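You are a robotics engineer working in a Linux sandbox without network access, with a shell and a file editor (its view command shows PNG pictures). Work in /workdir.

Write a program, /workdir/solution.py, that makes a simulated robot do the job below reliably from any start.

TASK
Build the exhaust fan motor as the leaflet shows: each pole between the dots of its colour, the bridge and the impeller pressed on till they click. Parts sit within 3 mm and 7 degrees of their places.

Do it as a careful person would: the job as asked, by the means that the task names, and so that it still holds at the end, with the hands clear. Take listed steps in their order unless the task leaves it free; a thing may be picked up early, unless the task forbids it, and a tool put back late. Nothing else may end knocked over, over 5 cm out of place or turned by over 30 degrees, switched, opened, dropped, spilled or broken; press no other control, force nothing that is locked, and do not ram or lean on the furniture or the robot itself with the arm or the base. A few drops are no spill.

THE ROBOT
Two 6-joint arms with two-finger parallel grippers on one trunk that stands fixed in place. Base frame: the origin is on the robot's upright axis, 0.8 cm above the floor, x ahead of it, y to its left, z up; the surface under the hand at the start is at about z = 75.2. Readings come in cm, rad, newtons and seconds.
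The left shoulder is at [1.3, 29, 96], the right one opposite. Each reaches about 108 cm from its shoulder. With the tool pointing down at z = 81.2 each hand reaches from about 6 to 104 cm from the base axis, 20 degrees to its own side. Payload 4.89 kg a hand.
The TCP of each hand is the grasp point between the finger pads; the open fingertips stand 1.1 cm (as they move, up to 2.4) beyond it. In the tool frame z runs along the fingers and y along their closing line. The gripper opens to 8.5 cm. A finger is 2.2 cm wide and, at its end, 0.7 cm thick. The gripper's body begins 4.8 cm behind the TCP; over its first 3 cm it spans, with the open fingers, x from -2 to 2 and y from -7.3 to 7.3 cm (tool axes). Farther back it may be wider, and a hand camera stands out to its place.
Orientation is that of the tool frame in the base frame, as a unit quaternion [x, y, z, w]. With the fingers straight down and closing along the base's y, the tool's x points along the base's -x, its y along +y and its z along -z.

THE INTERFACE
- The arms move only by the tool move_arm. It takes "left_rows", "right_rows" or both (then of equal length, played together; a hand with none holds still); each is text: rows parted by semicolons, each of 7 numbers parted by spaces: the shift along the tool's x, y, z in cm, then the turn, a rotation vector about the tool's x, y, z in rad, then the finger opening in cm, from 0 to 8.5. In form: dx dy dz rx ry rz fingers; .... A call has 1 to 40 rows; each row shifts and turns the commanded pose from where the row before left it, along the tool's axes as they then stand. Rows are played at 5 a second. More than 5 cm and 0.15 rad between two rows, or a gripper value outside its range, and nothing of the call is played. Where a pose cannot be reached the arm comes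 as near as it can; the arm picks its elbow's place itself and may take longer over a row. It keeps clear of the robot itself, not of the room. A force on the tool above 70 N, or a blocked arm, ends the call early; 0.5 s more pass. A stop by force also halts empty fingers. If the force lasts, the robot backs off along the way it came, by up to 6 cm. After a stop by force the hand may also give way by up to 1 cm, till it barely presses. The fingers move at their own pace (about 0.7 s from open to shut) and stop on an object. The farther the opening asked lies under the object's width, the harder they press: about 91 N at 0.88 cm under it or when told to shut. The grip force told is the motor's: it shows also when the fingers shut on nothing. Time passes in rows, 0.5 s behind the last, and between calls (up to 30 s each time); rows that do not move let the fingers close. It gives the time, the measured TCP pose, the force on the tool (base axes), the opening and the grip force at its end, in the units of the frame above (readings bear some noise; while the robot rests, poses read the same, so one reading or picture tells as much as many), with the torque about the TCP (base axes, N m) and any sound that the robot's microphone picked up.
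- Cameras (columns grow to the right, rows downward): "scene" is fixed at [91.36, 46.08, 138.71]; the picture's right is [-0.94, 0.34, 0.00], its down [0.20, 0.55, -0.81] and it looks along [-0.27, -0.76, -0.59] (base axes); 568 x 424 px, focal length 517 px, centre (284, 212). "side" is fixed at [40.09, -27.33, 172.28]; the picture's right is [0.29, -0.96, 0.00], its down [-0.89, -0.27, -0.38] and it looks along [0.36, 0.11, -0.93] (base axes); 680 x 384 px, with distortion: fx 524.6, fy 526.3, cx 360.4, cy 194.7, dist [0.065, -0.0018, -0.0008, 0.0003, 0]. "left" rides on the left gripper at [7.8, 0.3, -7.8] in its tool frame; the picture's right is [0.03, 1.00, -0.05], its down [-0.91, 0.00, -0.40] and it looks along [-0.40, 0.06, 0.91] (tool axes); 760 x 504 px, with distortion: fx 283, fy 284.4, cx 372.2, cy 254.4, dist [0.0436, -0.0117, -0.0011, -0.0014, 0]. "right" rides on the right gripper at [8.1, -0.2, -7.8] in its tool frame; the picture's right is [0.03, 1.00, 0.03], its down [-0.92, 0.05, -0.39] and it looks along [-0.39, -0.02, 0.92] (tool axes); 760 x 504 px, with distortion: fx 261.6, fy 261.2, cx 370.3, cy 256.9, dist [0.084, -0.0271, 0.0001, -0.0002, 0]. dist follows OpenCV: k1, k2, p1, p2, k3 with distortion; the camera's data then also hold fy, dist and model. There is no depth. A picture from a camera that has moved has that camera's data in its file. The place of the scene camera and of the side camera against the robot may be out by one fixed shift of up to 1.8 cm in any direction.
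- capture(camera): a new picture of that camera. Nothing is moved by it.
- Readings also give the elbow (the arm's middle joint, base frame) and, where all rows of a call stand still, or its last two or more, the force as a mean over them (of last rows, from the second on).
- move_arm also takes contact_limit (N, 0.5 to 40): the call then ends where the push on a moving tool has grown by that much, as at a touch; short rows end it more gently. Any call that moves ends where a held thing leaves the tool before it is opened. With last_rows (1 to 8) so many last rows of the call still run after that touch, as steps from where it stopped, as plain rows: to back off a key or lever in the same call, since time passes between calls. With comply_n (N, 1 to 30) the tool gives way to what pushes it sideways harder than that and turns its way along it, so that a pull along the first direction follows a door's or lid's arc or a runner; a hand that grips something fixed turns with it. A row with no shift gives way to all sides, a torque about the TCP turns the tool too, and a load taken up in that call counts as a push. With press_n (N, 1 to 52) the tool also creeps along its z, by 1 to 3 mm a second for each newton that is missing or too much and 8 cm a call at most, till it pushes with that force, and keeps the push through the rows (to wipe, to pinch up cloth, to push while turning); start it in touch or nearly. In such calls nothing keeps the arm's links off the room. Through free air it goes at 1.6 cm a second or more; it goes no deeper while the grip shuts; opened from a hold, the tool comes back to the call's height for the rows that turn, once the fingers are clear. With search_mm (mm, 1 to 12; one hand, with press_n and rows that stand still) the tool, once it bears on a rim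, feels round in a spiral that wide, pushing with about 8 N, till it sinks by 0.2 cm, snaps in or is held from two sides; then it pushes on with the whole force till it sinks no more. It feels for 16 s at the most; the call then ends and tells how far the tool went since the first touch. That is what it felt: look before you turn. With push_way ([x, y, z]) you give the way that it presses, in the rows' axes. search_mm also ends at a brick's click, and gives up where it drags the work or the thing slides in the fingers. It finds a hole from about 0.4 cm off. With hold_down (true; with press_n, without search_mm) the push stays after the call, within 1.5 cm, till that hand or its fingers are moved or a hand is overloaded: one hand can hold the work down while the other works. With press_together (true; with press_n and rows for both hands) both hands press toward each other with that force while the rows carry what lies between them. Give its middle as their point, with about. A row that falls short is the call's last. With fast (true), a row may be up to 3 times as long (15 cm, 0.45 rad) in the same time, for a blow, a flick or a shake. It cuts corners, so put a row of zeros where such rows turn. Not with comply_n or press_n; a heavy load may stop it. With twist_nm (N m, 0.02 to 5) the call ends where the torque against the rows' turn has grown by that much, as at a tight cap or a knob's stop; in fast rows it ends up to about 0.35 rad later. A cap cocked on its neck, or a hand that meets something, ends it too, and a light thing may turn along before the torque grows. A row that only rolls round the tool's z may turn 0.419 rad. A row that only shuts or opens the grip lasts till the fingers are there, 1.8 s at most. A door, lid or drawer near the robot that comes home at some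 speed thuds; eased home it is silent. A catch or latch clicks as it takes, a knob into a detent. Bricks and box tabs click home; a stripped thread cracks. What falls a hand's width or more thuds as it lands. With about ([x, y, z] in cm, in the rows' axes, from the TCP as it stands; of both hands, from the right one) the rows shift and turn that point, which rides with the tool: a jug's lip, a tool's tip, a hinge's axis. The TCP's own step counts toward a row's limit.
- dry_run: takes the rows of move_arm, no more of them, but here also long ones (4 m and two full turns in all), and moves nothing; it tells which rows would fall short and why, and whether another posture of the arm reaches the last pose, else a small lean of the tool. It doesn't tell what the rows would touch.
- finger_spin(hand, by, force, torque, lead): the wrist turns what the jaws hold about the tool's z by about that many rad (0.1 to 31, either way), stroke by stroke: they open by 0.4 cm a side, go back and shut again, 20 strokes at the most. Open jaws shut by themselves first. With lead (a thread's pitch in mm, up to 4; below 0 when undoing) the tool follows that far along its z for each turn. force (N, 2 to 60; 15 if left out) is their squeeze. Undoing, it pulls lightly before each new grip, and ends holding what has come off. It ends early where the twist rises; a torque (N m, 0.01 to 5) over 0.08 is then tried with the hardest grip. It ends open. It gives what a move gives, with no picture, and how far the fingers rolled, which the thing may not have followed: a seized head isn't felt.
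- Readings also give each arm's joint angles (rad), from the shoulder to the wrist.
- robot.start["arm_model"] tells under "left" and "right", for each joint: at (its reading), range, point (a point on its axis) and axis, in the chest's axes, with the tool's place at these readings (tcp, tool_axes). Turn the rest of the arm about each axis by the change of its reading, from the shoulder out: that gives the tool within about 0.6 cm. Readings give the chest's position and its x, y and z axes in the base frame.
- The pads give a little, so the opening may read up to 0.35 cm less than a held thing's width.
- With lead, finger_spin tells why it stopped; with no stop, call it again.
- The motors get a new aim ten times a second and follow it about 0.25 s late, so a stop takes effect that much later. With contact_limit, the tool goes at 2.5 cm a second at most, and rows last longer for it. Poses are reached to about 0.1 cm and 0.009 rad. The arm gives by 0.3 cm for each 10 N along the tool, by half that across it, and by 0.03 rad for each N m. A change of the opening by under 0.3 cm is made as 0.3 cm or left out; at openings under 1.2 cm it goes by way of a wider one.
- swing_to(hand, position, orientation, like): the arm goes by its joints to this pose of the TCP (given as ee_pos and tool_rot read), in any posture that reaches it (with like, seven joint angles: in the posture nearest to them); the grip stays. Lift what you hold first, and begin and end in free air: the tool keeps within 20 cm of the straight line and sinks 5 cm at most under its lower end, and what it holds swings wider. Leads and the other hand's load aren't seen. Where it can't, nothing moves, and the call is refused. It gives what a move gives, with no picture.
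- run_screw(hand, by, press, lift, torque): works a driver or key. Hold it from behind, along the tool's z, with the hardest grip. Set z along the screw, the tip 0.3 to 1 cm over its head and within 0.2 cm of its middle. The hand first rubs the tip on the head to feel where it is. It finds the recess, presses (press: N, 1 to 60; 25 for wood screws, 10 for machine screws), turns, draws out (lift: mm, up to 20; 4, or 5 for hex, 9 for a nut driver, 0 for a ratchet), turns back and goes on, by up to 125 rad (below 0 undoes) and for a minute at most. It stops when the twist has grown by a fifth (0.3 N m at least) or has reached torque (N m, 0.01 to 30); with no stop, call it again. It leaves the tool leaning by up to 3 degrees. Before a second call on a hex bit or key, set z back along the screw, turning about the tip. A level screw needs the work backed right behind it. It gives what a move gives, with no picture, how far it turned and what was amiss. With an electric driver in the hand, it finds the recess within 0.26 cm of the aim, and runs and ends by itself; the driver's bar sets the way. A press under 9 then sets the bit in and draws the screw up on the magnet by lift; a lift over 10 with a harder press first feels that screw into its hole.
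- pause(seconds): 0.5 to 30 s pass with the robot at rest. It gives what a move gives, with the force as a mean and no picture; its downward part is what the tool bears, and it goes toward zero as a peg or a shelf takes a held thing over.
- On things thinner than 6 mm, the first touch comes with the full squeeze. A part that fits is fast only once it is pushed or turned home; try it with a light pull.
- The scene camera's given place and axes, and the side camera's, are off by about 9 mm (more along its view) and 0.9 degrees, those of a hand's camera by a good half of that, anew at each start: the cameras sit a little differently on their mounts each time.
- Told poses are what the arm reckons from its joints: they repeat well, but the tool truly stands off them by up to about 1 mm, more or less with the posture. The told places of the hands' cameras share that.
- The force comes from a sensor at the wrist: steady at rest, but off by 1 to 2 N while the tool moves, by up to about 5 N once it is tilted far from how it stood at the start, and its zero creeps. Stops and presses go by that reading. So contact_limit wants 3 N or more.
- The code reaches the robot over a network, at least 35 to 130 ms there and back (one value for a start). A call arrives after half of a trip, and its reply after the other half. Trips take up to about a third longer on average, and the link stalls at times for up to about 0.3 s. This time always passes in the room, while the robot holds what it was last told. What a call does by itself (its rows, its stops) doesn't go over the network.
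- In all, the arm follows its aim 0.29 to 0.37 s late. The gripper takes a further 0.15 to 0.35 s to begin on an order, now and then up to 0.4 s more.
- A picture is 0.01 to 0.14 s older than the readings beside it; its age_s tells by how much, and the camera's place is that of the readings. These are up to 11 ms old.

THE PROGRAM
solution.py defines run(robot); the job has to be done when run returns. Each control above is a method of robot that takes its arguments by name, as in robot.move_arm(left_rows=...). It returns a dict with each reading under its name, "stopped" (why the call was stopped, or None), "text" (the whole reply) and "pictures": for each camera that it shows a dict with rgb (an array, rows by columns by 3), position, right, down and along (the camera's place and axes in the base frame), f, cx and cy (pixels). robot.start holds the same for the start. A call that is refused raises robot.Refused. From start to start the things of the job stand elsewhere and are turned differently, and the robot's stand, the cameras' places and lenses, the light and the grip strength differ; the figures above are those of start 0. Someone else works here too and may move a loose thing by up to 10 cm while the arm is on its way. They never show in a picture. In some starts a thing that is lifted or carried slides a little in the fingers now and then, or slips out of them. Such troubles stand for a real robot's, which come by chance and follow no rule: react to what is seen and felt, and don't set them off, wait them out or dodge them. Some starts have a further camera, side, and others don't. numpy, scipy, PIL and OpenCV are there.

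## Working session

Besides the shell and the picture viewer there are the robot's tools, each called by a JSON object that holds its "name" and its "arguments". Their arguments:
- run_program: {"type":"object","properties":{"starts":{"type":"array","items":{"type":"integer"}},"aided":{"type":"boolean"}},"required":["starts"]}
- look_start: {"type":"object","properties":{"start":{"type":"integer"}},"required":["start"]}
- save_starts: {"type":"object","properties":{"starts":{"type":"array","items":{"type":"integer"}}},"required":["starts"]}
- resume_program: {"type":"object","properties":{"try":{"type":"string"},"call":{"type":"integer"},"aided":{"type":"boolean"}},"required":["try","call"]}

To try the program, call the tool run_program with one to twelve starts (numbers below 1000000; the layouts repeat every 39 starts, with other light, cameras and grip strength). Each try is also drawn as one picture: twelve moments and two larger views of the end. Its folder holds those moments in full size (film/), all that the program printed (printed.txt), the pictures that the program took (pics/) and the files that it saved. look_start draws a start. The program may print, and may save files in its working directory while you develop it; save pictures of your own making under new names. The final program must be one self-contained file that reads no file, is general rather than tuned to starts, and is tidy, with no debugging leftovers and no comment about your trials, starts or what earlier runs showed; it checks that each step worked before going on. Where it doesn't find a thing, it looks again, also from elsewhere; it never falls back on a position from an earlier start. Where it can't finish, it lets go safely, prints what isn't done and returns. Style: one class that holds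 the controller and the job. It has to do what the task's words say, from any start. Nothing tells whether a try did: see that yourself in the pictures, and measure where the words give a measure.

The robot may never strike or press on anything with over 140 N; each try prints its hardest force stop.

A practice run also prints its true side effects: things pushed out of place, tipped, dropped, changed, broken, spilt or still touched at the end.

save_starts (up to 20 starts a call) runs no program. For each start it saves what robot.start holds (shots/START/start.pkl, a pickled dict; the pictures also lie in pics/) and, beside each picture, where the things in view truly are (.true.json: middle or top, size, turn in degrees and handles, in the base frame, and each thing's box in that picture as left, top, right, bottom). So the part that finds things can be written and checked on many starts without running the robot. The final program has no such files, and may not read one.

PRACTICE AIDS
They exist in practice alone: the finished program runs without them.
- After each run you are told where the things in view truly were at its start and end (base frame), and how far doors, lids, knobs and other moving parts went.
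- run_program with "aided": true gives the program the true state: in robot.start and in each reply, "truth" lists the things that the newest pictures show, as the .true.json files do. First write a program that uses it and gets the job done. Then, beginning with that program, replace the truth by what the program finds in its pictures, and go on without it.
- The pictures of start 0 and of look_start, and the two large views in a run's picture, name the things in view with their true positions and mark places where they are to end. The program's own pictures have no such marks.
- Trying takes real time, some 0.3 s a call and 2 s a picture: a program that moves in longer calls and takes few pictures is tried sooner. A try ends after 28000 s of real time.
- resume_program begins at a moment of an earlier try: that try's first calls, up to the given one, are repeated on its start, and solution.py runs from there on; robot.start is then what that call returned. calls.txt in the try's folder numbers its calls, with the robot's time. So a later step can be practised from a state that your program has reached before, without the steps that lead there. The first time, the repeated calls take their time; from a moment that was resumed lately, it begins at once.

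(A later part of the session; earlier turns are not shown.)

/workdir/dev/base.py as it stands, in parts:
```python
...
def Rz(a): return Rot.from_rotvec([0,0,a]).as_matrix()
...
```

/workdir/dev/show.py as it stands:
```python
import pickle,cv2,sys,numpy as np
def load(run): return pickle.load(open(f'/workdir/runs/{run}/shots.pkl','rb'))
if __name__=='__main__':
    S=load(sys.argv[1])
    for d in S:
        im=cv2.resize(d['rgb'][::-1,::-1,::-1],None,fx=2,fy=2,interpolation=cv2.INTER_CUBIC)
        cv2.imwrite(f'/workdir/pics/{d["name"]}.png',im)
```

```bash
cd /workdir; grep -v '^left\|^clock' runs/004_start0/printed.txt | sed 's/the force on the tool changed.*tool got/CONTACT/' | cut -c1-130 | head -112 | grep -v '^go.*None'
```

```text
zero [ 75.98 -22.54  89.93] [ 0.002 -0.002  0.   ] [-0.8, 0.1, -0.1] 8.53 0.1 5.7
zero [ 75.98 -22.54  89.93] [0.002 0.    0.   ] [-0.8, 0.5, -0.2] 8.53 0.0 6.7
zero [ 75.98 -22.54  89.93] [0.002 0.    0.   ] [-1.1, 0.4, -0.1] 8.53 0.1 7.7
y0.02 [ 75.98 -22.54  89.93] [0.002 0.    0.   ] [-1.0, 0.3, 0.0] 8.53 0.0 8.7
y0.02 [ 75.98 -22.54  89.93] [0.002 0.    0.   ] [-1.0, -0.1, 0.2] 8.53 0.1 9.6
y0.02 [ 75.98 -22.54  89.93] [0.002 0.    0.   ] [-0.9, 0.3, -0.2] 8.53 0.0 10.6
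y0.02 [ 76.   -22.46  89.94] [0.002 0.    0.   ] [-1.1, 0.0, -0.4] 8.53 0.1 11.6
y0.02 [ 76.01 -22.46  89.94] [0.002 0.    0.   ] [-1.3, 0.1, -0.2] 8.53 0.0 12.6
y-0.02 [ 76.   -22.46  89.94] [0.002 0.    0.   ] [-1.1, 0.1, -0.3] 8.53 0.1 13.6
y-0.02 [ 76.01 -22.46  89.94] [0.002 0.    0.   ] [-1.2, 0.0, -0.5] 8.53 0.0 14.5
y-0.02 [ 76.01 -22.46  89.94] [0.002 0.    0.   ] [-1.0, 0.4, -0.3] 8.53 0.0 15.5
y-0.02 [ 75.97 -22.55  89.92] [ 0.002 -0.002  0.   ] [-1.2, 0.4, -0.2] 8.53 0.1 16.5
y-0.02 [ 75.97 -22.55  89.92] [0.002 0.    0.   ] [-1.3, 0.1, -0.1] 8.53 0.2 17.4
y0.1 [ 76.01 -22.45  89.91] [0.002 0.    0.   ] [-0.7, 0.3, 0.3] 8.53 0.1 18.4
y0.1 [ 76.05 -22.35  89.91] [0.002 0.    0.   ] [-0.8, 0.4, 0.5] 8.53 0.0 19.4
y0.1 [ 75.97 -22.21  89.92] [0.002 0.    0.   ] [-0.8, 0.3, 0.1] 8.53 0.0 20.4
y-0.1 [ 76.05 -22.35  89.91] [0.002 0.    0.   ] [-0.3, 0.9, -0.1] 8.53 0.1 21.4
y-0.1 [ 76.01 -22.46  89.93] [ 0.002 -0.002  0.   ] [-0.7, 0.6, 0.0] 8.53 0.1 22.3
y-0.1 [ 75.98 -22.54  89.92] [ 0.002 -0.002  0.   ] [-0.5, 0.6, -0.2] 8.53 0.0 23.3
y1 [ 76.01 -21.57  89.94] [ 0.     0.    -0.002] [-0.2, 0.3, -0.1] 8.53 0.0 24.3
y-1 [ 75.96 -22.58  89.92] [ 0.002 -0.002  0.   ] [-0.9, 0.8, 0.3] 8.53 0.0 25.2
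y1 [ 76.   -21.57  89.92] [0. 0. 0.] [-0.4, -0.3, -0.1] 8.53 0.1 26.2
y-1 [ 75.99 -22.54  89.94] [ 0.002 -0.002  0.   ] [-0.5, 0.5, 0.2] 8.53 0.2 27.2
x0.02 [ 75.99 -22.53  89.94] [0.002 0.    0.   ] [-0.4, 0.8, 0.2] 8.53 0.1 28.1
x0.02 [ 75.99 -22.53  89.94] [0.002 0.    0.   ] [-0.4, 0.7, 0.4] 8.53 0.0 29.1
x0.02 [ 75.99 -22.53  89.94] [0.002 0.    0.   ] [-0.5, 0.6, 0.3] 8.53 0.1 30.1
x0.02 [ 75.99 -22.53  89.94] [0.002 0.    0.   ] [-0.4, 0.6, 0.3] 8.53 0.1 31.1
x-0.02 [ 75.99 -22.53  89.94] [0.002 0.    0.   ] [-0.6, 0.7, 0.0] 8.53 0.0 32.0
x-0.02 [ 75.99 -22.53  89.94] [0.002 0.    0.   ] [-0.4, 0.8, 0.5] 8.53 0.0 33.0
x-0.02 [ 75.99 -22.53  89.94] [0.002 0.    0.   ] [-0.4, 0.6, 0.4] 8.53 0.0 34.0
x-0.02 [ 75.99 -22.53  89.94] [0.002 0.    0.   ] [-0.4, 0.5, 0.2] 8.53 0.1 34.9
x0.1 [ 75.88 -22.5   89.93] [ 0.002 -0.002  0.   ] [-0.2, 0.7, -0.2] 8.53 0.0 35.9
x0.1 [ 75.77 -22.59  89.94] [ 0.002 -0.002  0.   ] [0.2, 1.3, 0.2] 8.53 0.1 36.9
x-0.1 [ 75.89 -22.5   89.96] [0.002 0.    0.   ] [0.0, 0.7, -0.5] 8.53 0.1 37.9
x-0.1 [ 75.97 -22.54  89.94] [0.002 0.    0.   ] [-0.2, 1.1, -0.1] 8.53 0.0 38.8
z0.3 [ 76.   -22.52  89.63] [ 0.002 -0.002  0.   ] [-0.2, 0.8, -0.2] 8.53 0.0 39.8
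z0.3 [ 75.99 -22.51  89.3 ] [0.002 0.    0.   ] [-0.3, 0.2, 0.4] 8.53 0.0 40.8
z0.3 [ 75.98 -22.54  89.03] [0.002 0.    0.   ] [0.4, 0.5, 0.6] 8.53 0.0 41.8
z0.3 [ 75.99 -22.53  88.72] [0.002 0.    0.   ] [0.0, 0.1, 0.5] 8.53 0.1 42.7
z-0.3 [ 75.96 -22.54  89.05] [ 0.002 -0.002  0.   ] [0.2, 0.2, 0.0] 8.53 0.0 43.7
z-0.3 [ 75.98 -22.55  89.36] [ 0.002 -0.002  0.   ] [-0.9, -0.1, 0.0] 8.53 0.0 44.7
z-0.3 [ 75.98 -22.54  89.66] [ 0.002 -0.002  0.   ] [-0.3, 0.1, -0.1] 8.53 0.1 45.8
z-0.3 [ 75.96 -22.53  89.95] [0.002 0.    0.   ] [-0.5, 0.5, -0.7] 8.53 0.1 46.7
z2 [ 76.   -22.54  87.97] [0.002 0.    0.   ] [-0.3, 0.3, 0.6] 8.53 0.1 47.7
z-2 [ 75.95 -22.57  89.93] [ 0.002 -0.002  0.   ] [0.0, -0.1, -0.3] 8.53 0.0 48.6
z2 [ 76.01 -22.56  87.94] [0.002 0.    0.   ] [-0.5, 0.4, 0.1] 8.53 0.0 49.6
z-2 [ 75.97 -22.55  89.95] [ 0.002 -0.002  0.   ] [-0.5, 0.1, -0.3] 8.53 0.2 50.6
cz0.3 [ 76.   -22.55  89.67] [ 0.002 -0.002  0.   ] [-0.2, 0.0, 0.0] 8.53 0.1 51.6
cz0.3 [ 75.99 -22.56  89.32] [0.002 0.    0.   ] [-0.4, 0.1, 0.5] 8.53 0.1 52.6
cz0.3 [ 76.   -22.56  89.01] [0.002 0.    0.   ] [-0.3, 0.0, 0.1] 8.53 0.1 53.6
cz0.3 [ 75.99 -22.57  88.73] [0.002 0.    0.   ] [-0.5, 0.1, 0.6] 8.53 0.2 54.5
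cz-0.3 [ 76.   -22.57  89.07] [ 0.002 -0.002  0.   ] [-0.6, 0.6, 0.0] 8.53 0.1 55.5
cz-0.3 [ 76.   -22.55  89.35] [ 0.002 -0.002  0.   ] [-0.8, 0.2, -0.3] 8.53 0.0 56.5
cz-0.3 [ 75.99 -22.57  89.67] [ 0.002 -0.002  0.   ] [-0.2, 0.6, -0.3] 8.53 0.1 57.5
cz-0.3 [ 76.01 -22.55  89.99] [0.002 0.    0.   ] [0.1, -0.3, -0.5] 8.53 0.1 58.4
rz0.004 [ 76.01 -22.55  89.96] [0.002 0.    0.   ] [0.0, -0.1, -0.2] 8.53 0.1 59.4
rz0.004 [ 76.01 -22.55  89.96] [ 0.002  0.    -0.01 ] [0.0, -0.3, -0.1] 8.53 0.0 60.4
rz0.004 [ 76.01 -22.56  89.96] [ 0.002  0.    -0.01 ] [0.2, -0.1, -0.4] 8.53 0.0 61.3
rz-0.004 [ 76.01 -22.55  89.96] [ 0.002  0.    -0.01 ] [0.0, -0.2, -0.2] 8.53 0.1 62.3
rz-0.004 [ 76.01 -22.55  89.96] [ 0.002  0.    -0.01 ] [0.1, -0.4, -0.3] 8.53 0.1 63.2
rz-0.004 [ 76.01 -22.56  89.96] [0.002 0.    0.   ] [0.0, -0.3, 0.1] 8.53 0.0 64.2
go [ 55 -20  75] err [-0.01 -0.03  2.53] [0.    0.    0.006] stopped in row 15 (right hand): CONTACT [-0.5, 0.4, 0.6] 0.0 72.4 126
touch [ 54.99 -20.03  77.53] [0.    0.    0.006] [-0.7, 0.5, 0.7] 0.0 72.3 127.2
go [ 55 -20  75] err [-0.02 -0.05  2.56] [0.    0.    0.006] stopped in row 14 (right hand): CONTACT [-0.2, 0.0, 0.7] 1.48 0.1 133
touch [ 54.98 -20.04  77.56] [0.    0.    0.006] [-0.6, 0.1, 0.2] 1.48 0.0 134.9
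go [ 55 -20  75] err [ 0.02 -0.02  2.49] [0.    0.002 0.006] stopped in row 15 (right hand): CONTACT [0.0, -0.5, 0.3] 3.0 0.1 141.
touch [ 55.02 -20.02  77.49] [0.    0.002 0.006] [-0.1, -0.5, 0.3] 3.0 0.2 142.8
go [ 55 -20  75] err [-0.01  0.    2.25] [0.    0.002 0.006] stopped in row 17 (right hand): CONTACT [-0.4, 0.0, 0.6] 5.0 0.1 149.
touch [ 54.99 -20.    77.26] [0.    0.002 0.006] [-0.6, 0.0, 0.3] 5.0 0.1 151.0
go [ 55 -20  75] err [-0.06  0.02  1.25] [0.    0.002 0.006] stopped in row 26 (right hand): CONTACT [-0.7, 0.2, 0.9] 8.48 0.5 160
touch [ 54.94 -19.98  76.26] [0.    0.002 0.006] [-0.6, 0.3, 0.6] 8.48 0.5 161.2
```

```bash
cd /workdir; cat > dev/cal0.py <<'E'
import sys; sys.path.insert(0,'/workdir/dev')
from show import load
from base import *
from scipy.optimize import least_squares
def camR(d):
    M=np.c_[d['right'],d['down'],d['along']]; u,_,v=np.linalg.svd(M); return u@v
def corr(d,c):
    R=camR(d); return d['position']+R@c[:3], R@Rot.from_rotvec(c[3:6]).as_matrix()
def proj(d,P,c,k=(1,0,0,0)):
    p,R=corr(d,c); q=(np.atleast_2d(P)-p)@R; x,y=q[:,0]/q[:,2],q[:,1]/q[:,2]
    k1,k2,p1,p2,k3=d['dist']; k1=k1+k[3]; r=x*x+y*y; g=1+k1*r+k2*r*r+k3*r**3
    return np.c_[(x*g+2*p1*x*y+p2*(r+2*x*x))*d['f']*k[0]+d['cx']+k[1],(y*g+p1*(r+2*y*y)+2*p2*x*y)*d['fy']*k[0]+d['cy']+k[2]]
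def dots(m):
    x,y,z,yaw,a,b=m; o=[]
    for k in range(4):
        for s in (-1,1): o.append(np.array([x,y,z])+Rz(yaw+np.pi/4+k*np.pi/2)@[a,s*b,0])
    return np.array(o)
def blobs(d):
    im=cv2.GaussianBlur(d['rgb'].astype(np.float32),(0,0),.7); r,g,b=im.transpose(2,0,1); o=[]
    for m in ((r>1.7*g)&(r>1.7*b)&(r>60)&(g<1.3*b),(b>1.4*g)&(b>1.7*r)&(b>60)):
        n,l,st,c=cv2.connectedComponentsWithStats(m.astype(np.uint8))
        for i in range(1,n):
            if 40<st[i,4]<2000 and st[i,4]>.68*st[i,2]*st[i,3]: o.append(c[i])
    return np.array(o)
if __name__=='__main__':
    S=[d for d in load('004_start0') if d['name'][0] in 'fp']+[d for d in load('003_start0') if d['name'] in('over','frame','frame2','poles','bridge')]
    x=np.r_[np.zeros(6),75.7,-22.6,80,np.radians(5),5.7,2.3]
    B=[blobs(d) for d in S]
    for tol in (25,10,4):
        obs=[]
        for j,d in enumerate(S):
            for i,u in enumerate(proj(d,dots(x[6:12]),x[:6])):
                if len(B[j])==0: continue
                e=np.linalg.norm(B[j]-u,axis=1)
                if e.min()<tol: obs.append((j,i,B[j][e.argmin()]))
        f=lambda x:np.concatenate([proj(S[j],dots(x[6:12])[i],x[:6],*([x[12:]] if len(x)>12 else []))[0]-u for j,i,u in obs])
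        x=least_squares(f,x,loss='soft_l1',f_scale=.5).x; print(len(obs),x.round(4),f(x).std())
    r=f(x).reshape(-1,2); J=np.array([o[0] for o in obs])
    for j,d in enumerate(S):
        if (J==j).any():
            p,R=d['tcp']; print(d['name'],(J==j).sum(),r[J==j].mean(0).round(2),r[J==j].std(0).round(2),(R.T@(d['position']-p)).round(2),d['age_s'])
    np.save('dev/c0.npy',x)
    y=least_squares(f,np.r_[x,1,0,0,0],loss='soft_l1',f_scale=.5).x; print(y.round(4),f(y).std())
E
python3 dev/cal0.py; python3 dev/show.py 004_start0; python3 -c "
import cv2,numpy as np
n=['r0','r1','r2','i0','i1','g1.5']
ims=[cv2.resize(cv2.imread(f'pics/{s}.png'),(760,504),interpolation=cv2.INTER_AREA) for s in n]
cv2.imwrite('pics/m.png',np.vstack([np.hstack(ims[i*2:i*2+2]) for i in range(3)]))"
```

```text
127 [ 7.59000e-02  8.31000e-02  2.72100e-01  6.00000e-03  1.51000e-02
 -2.20000e-03  7.57414e+01 -2.25932e+01  8.01482e+01  8.27000e-02
  5.79940e+00  2.23830e+00] 0.6547760184513158
127 [ 7.59000e-02  8.31000e-02  2.72100e-01  6.00000e-03  1.51000e-02
 -2.20000e-03  7.57414e+01 -2.25932e+01  8.01482e+01  8.27000e-02
  5.79940e+00  2.23830e+00] 0.6547760184513158
126 [ 8.20000e-02  8.13000e-02  2.74800e-01  5.90000e-03  1.48000e-02
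 -2.30000e-03  7.57423e+01 -2.25933e+01  8.01490e+01  8.28000e-02
  5.79790e+00  2.23810e+00] 0.2840631666196287
f0 8 [-0.05 -0.18] [0.06 0.11] [ 8.1  -0.22 -7.72] 0.051
f1 8 [ 0.11 -0.01] [0.08 0.09] [ 8.07 -0.25 -7.69] 0.046
f2 8 [-0.3  -0.04] [0.12 0.1 ] [ 8.08 -0.22 -7.73] 0.031
f3 8 [0.03 0.13] [0.08 0.1 ] [ 8.11 -0.24 -7.72] 0.036
f4 8 [0.16 0.02] [0.08 0.06] [ 8.08 -0.27 -7.74] 0.031
f5 8 [0.03 0.08] [0.06 0.09] [ 8.09 -0.23 -7.75] 0.033
f6 8 [-0.05 -0.03] [0.12 0.12] [ 8.07 -0.22 -7.73] 0.026
f7 8 [ 0.12 -0.15] [0.06 0.11] [ 8.07 -0.26 -7.72] 0.041
f8 8 [ 0.19 -0.1 ] [0.08 0.12] [ 8.07 -0.26 -7.71] 0.03
f9 8 [-0.13 -0.03] [0.11 0.06] [ 8.08 -0.26 -7.73] 0.043
p0 8 [-0.09  0.28] [0.05 0.05] [ 8.11 -0.24 -7.71] 0.041
p3 1 [-0.62  0.2 ] [0. 0.] [ 8.12 -0.23 -7.72] 0.026
p4 2 [-1.1  -0.06] [1.54 0.16] [ 8.09 -0.28 -7.73] 0.043
p5 3 [-0.39  0.28] [0.69 0.88] [ 8.09 -0.26 -7.74] 0.051
over 8 [-0.14  0.07] [0.11 0.08] [ 8.07 -0.23 -7.73] 0.034
frame 8 [-0.02 -0.07] [0.08 0.06] [ 8.08 -0.25 -7.71] 0.028
frame2 8 [-0.2   0.33] [0.11 0.09] [ 8.12 -0.23 -7.73] 0.032
poles 4 [0.48 0.05] [0.2  0.32] [ 8.11 -0.25 -7.74] 0.043
bridge 4 [ 0.23 -0.25] [0.08 0.09] [ 8.09 -0.24 -7.72] 0.029
[ 9.25000e-02  6.92000e-02  2.78000e-01  7.10000e-03  1.48000e-02
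 -2.50000e-03  7.57397e+01 -2.25913e+01  8.01293e+01  8.30000e-02
  5.79810e+00  2.23860e+00  1.00080e+00  1.58300e-01 -4.30000e-01
  8.00000e-04] 0.2841594469112629
```

View /workdir/pics/m.png

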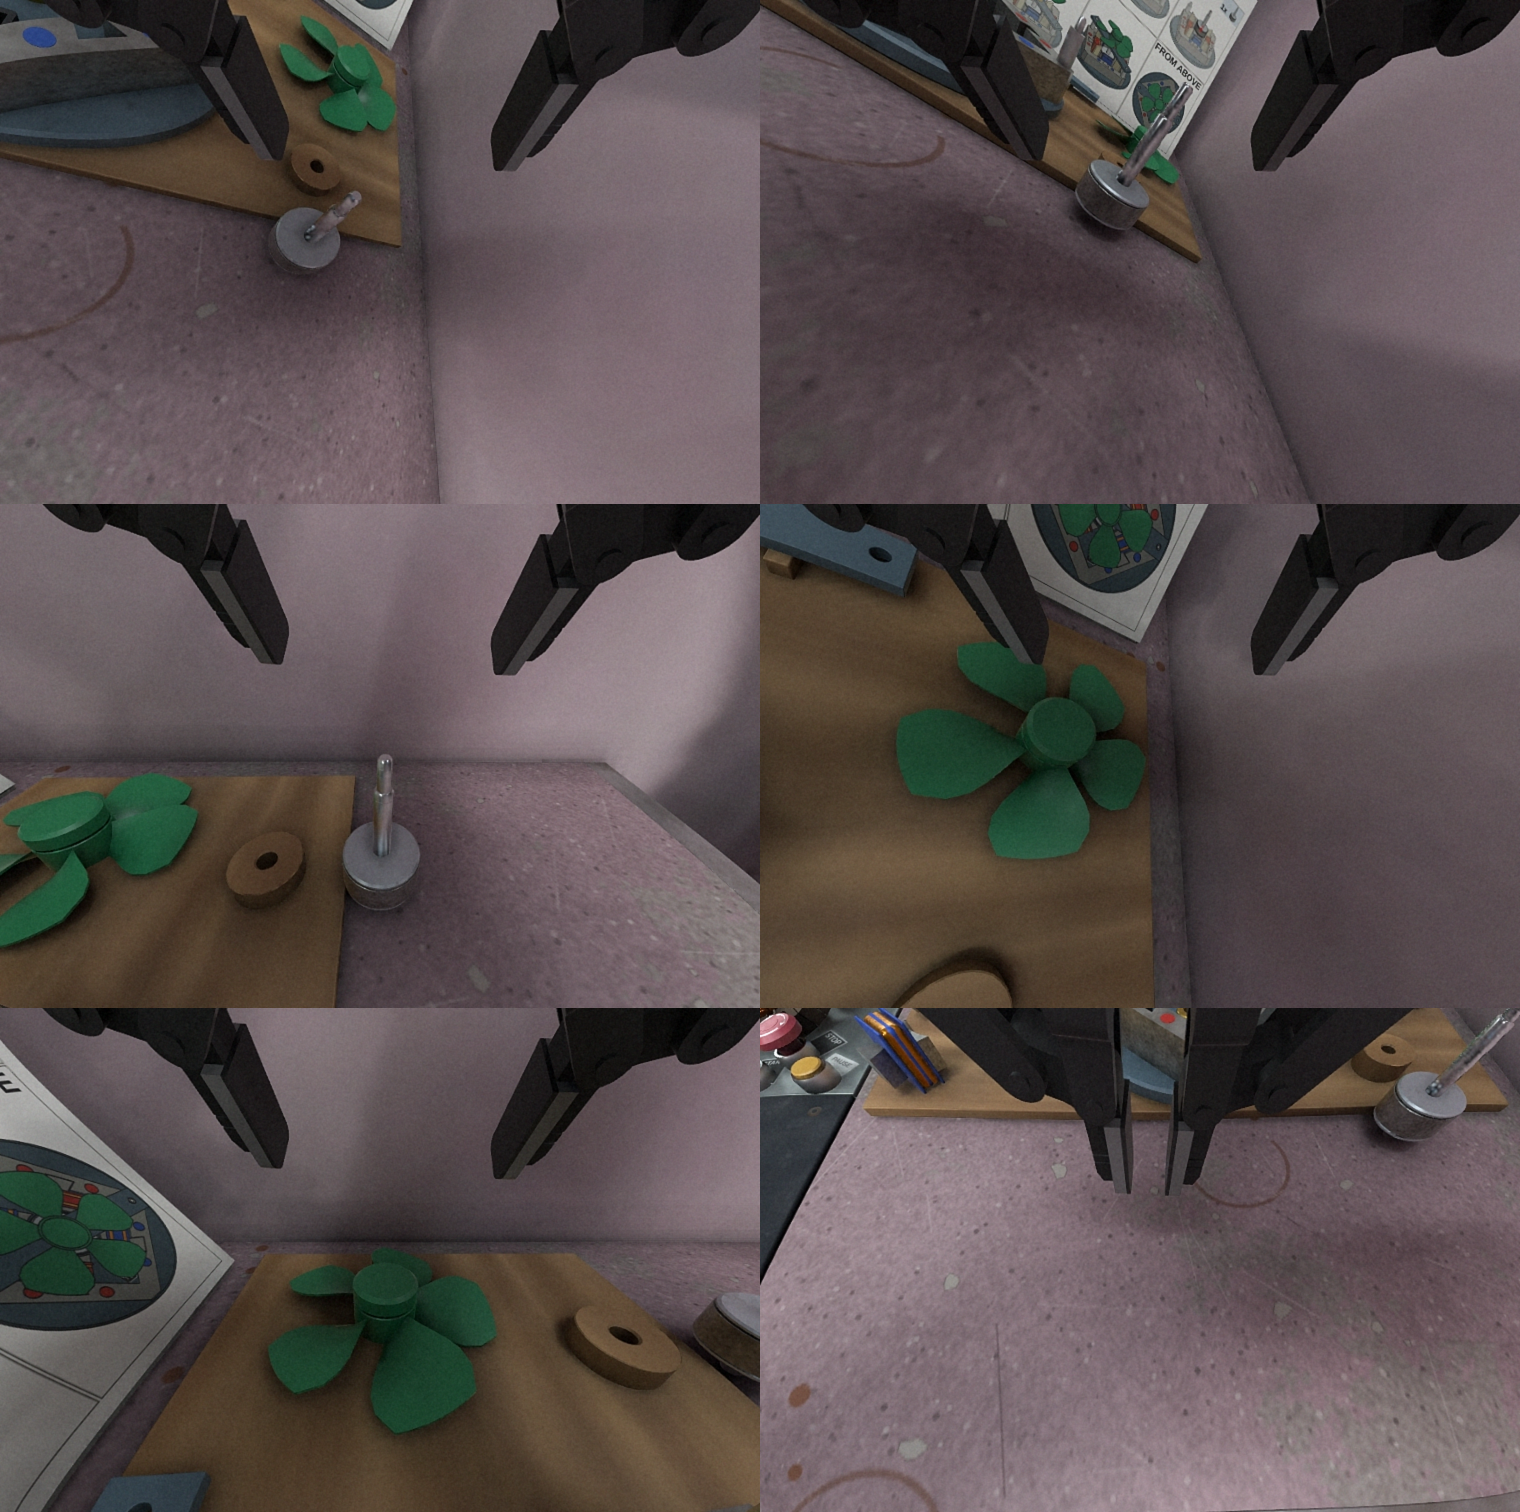

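```bash
cd /workdir; cat > dev/ortho.py <<'E'
from cal0 import *
X=np.load('/workdir/dev/c0.npy'); C=X[:6]
S={d['name']:d for d in load('003_start0')+load('004_start0')}
def ortho(d,o,u,v,ur,vr,res=100,c=None,step=.5,gain=1.):
    if isinstance(d,str): d=S[d]
    a,b=np.meshgrid(np.arange(ur[0],ur[1],1/res),np.arange(vr[1],vr[0],-1/res))
    P=np.array(o)+a.reshape(-1,1)*u+b.reshape(-1,1)*v
    q=proj(d,P,C if c is None else c).reshape(*a.shape,2).astype(np.float32)
    im=cv2.remap(np.ascontiguousarray(d['rgb'][...,::-1]),q,None,cv2.INTER_CUBIC); im=np.clip(im*gain,0,255).astype(np.uint8)
    for s in np.arange(np.ceil(ur[0]/step)*step,ur[1],step):
        for t in np.arange(np.ceil(vr[0]/step)*step,vr[1],step):
            cv2.drawMarker(im,(int(round((s-ur[0])*res)),int(round((vr[1]-t)*res))),(0,255,0),cv2.MARKER_CROSS,9 if (s%1==0 and t%1==0) else 3)
        if s%1==0: cv2.putText(im,f'{s:g}',(int((s-ur[0])*res)-4,12),0,.45,(0,255,255))
    for t in np.arange(np.ceil(vr[0]),vr[1],max(1,step)): cv2.putText(im,f'{t:g}',(1,int((vr[1]-t)*res)+4),0,.45,(0,255,255))
    return im
def sheet(ims,cols,fn='/workdir/pics/m.png'):
    h=max(i.shape[0] for i in ims); w=max(i.shape[1] for i in ims)
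    ims=[np.pad(i,((0,h-i.shape[0]),(0,w-i.shape[1]),(0,0))) for i in ims]
    while len(ims)%cols: ims.append(ims[0]*0)
    cv2.imwrite(fn,np.vstack([np.hstack(ims[i:i+cols]) for i in range(0,len(ims),cols)]))
Z=np.array([0,0,1.])
E
cd dev; python3 -c "
from ortho import *
F=X[6:9]-[0,0,.02]; R=Rz(X[9]); R45=Rz(X[9]+np.pi/4)
Rp=Rz(np.radians(46)); P=np.array([70.1,-7,76.1])
ims=[ortho('bridge',F,R45[:,0],R45[:,1],(3,8),(-3,3)),
ortho('bridge',F-[0,0,1.5],R[:,0],R[:,1],(2.5,7.5),(-3,3),gain=1.5),
ortho('f7',F,R[:,0],R[:,1],(5,10),(-3,3)),
ortho('p0',P+[0,0,4.07],Rp[:,0],Rp[:,1],(-2.5,2.5),(-3,3)),
ortho('p0',P+[0,0,2.7],Rp[:,0],Rp[:,1],(-2.5,2.5),(-3,3)),
ortho('frame3',F,R[:,1],Z,(-10,-5),(-1,5),gain=1.3)]
sheet(ims,3)"
```

```text
(no output)
```

View /workdir/pics/m.png

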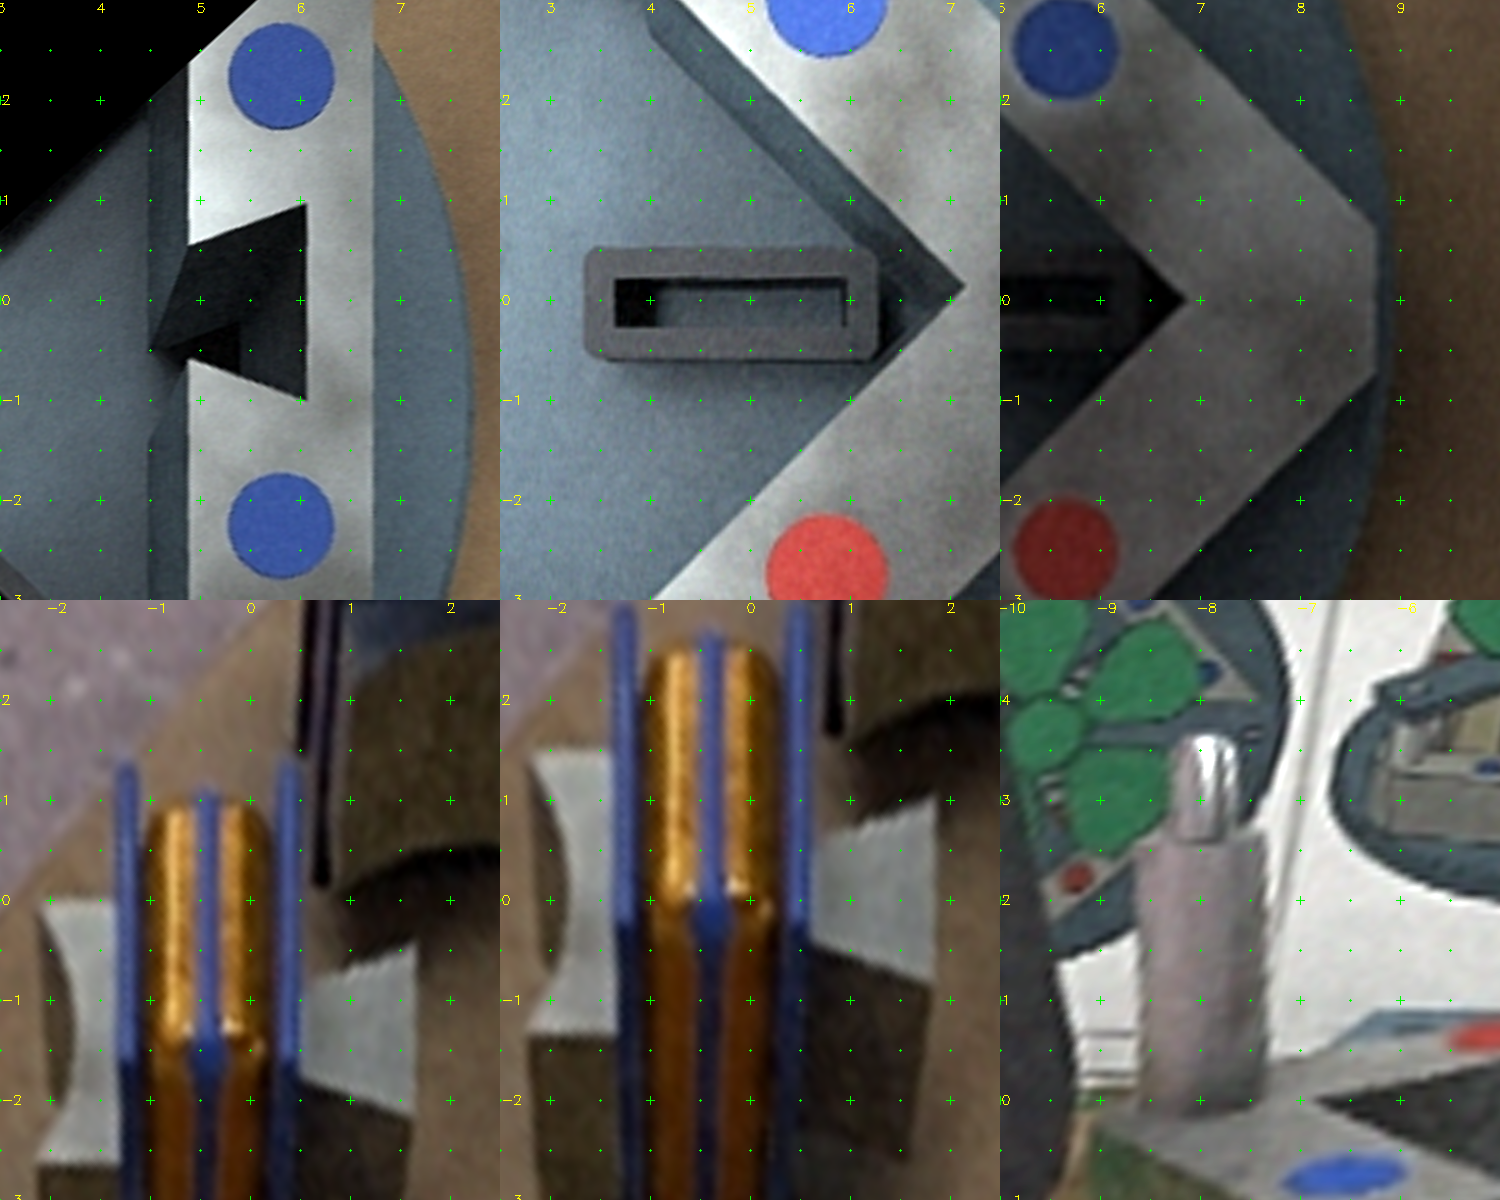

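```bash
cd /workdir/dev; python3 -c "
from ortho import *
F=X[6:9]-[0,0,.02]; R=Rz(X[9]); R45=Rz(X[9]+np.pi/4)
Rp=Rz(np.radians(46)); P=np.array([70.1,-7,76.1])
B=np.array([89.7,-23.5,76.9]); I=np.array([83.8,-40.1,76.1]); O=np.array([65.5,-38.8,75.15])
ims=[ortho('bridge',B+[0,0,.6],R[:,1],R[:,0],(-2,10),(-2,3),res=60),
ortho('r1',O,Z,np.array([0,1.,0]),(-1,11),(-3,3),res=60,gain=1.5),
ortho('i0',I+[0,0,1.],R[:,1],R[:,0],(-7,7),(-7,7),res=50,gain=1.5),
ortho('i1',I+[0,0,3.05],R[:,1],R[:,0],(-7,7),(-7,7),res=50,gain=1.5),
ortho('frame3',O,Z,np.array([.8,.6,0]),(-1,11),(-3,3),res=60,gain=1.5),
ortho('f7',F-[0,0,2.2],R[:,1],R[:,0],(-2,10),(-3,3),res=60,gain=1.5)]
sheet(ims,2)
for d in S.values():
  for t in d['truth']:
    if t['name'] in('motor frame','exhaust fan board'): print(t)
" | sort -u
```

```text
{'name': 'exhaust fan board', 'centre': [79.0, -22.4, 76.3], 'size': [50.9, 25.4, 2.3], 'yaw': -85.0, 'tilt': 0, 'foot_top_z': [75.1, 77.5]}
{'name': 'motor frame', 'centre': [75.7, -22.6, 79.9], 'size': [18.3, 18.3, 7.7], 'yaw': -85.0, 'tilt': 0, 'foot_top_z': [76.1, 83.8]}
```

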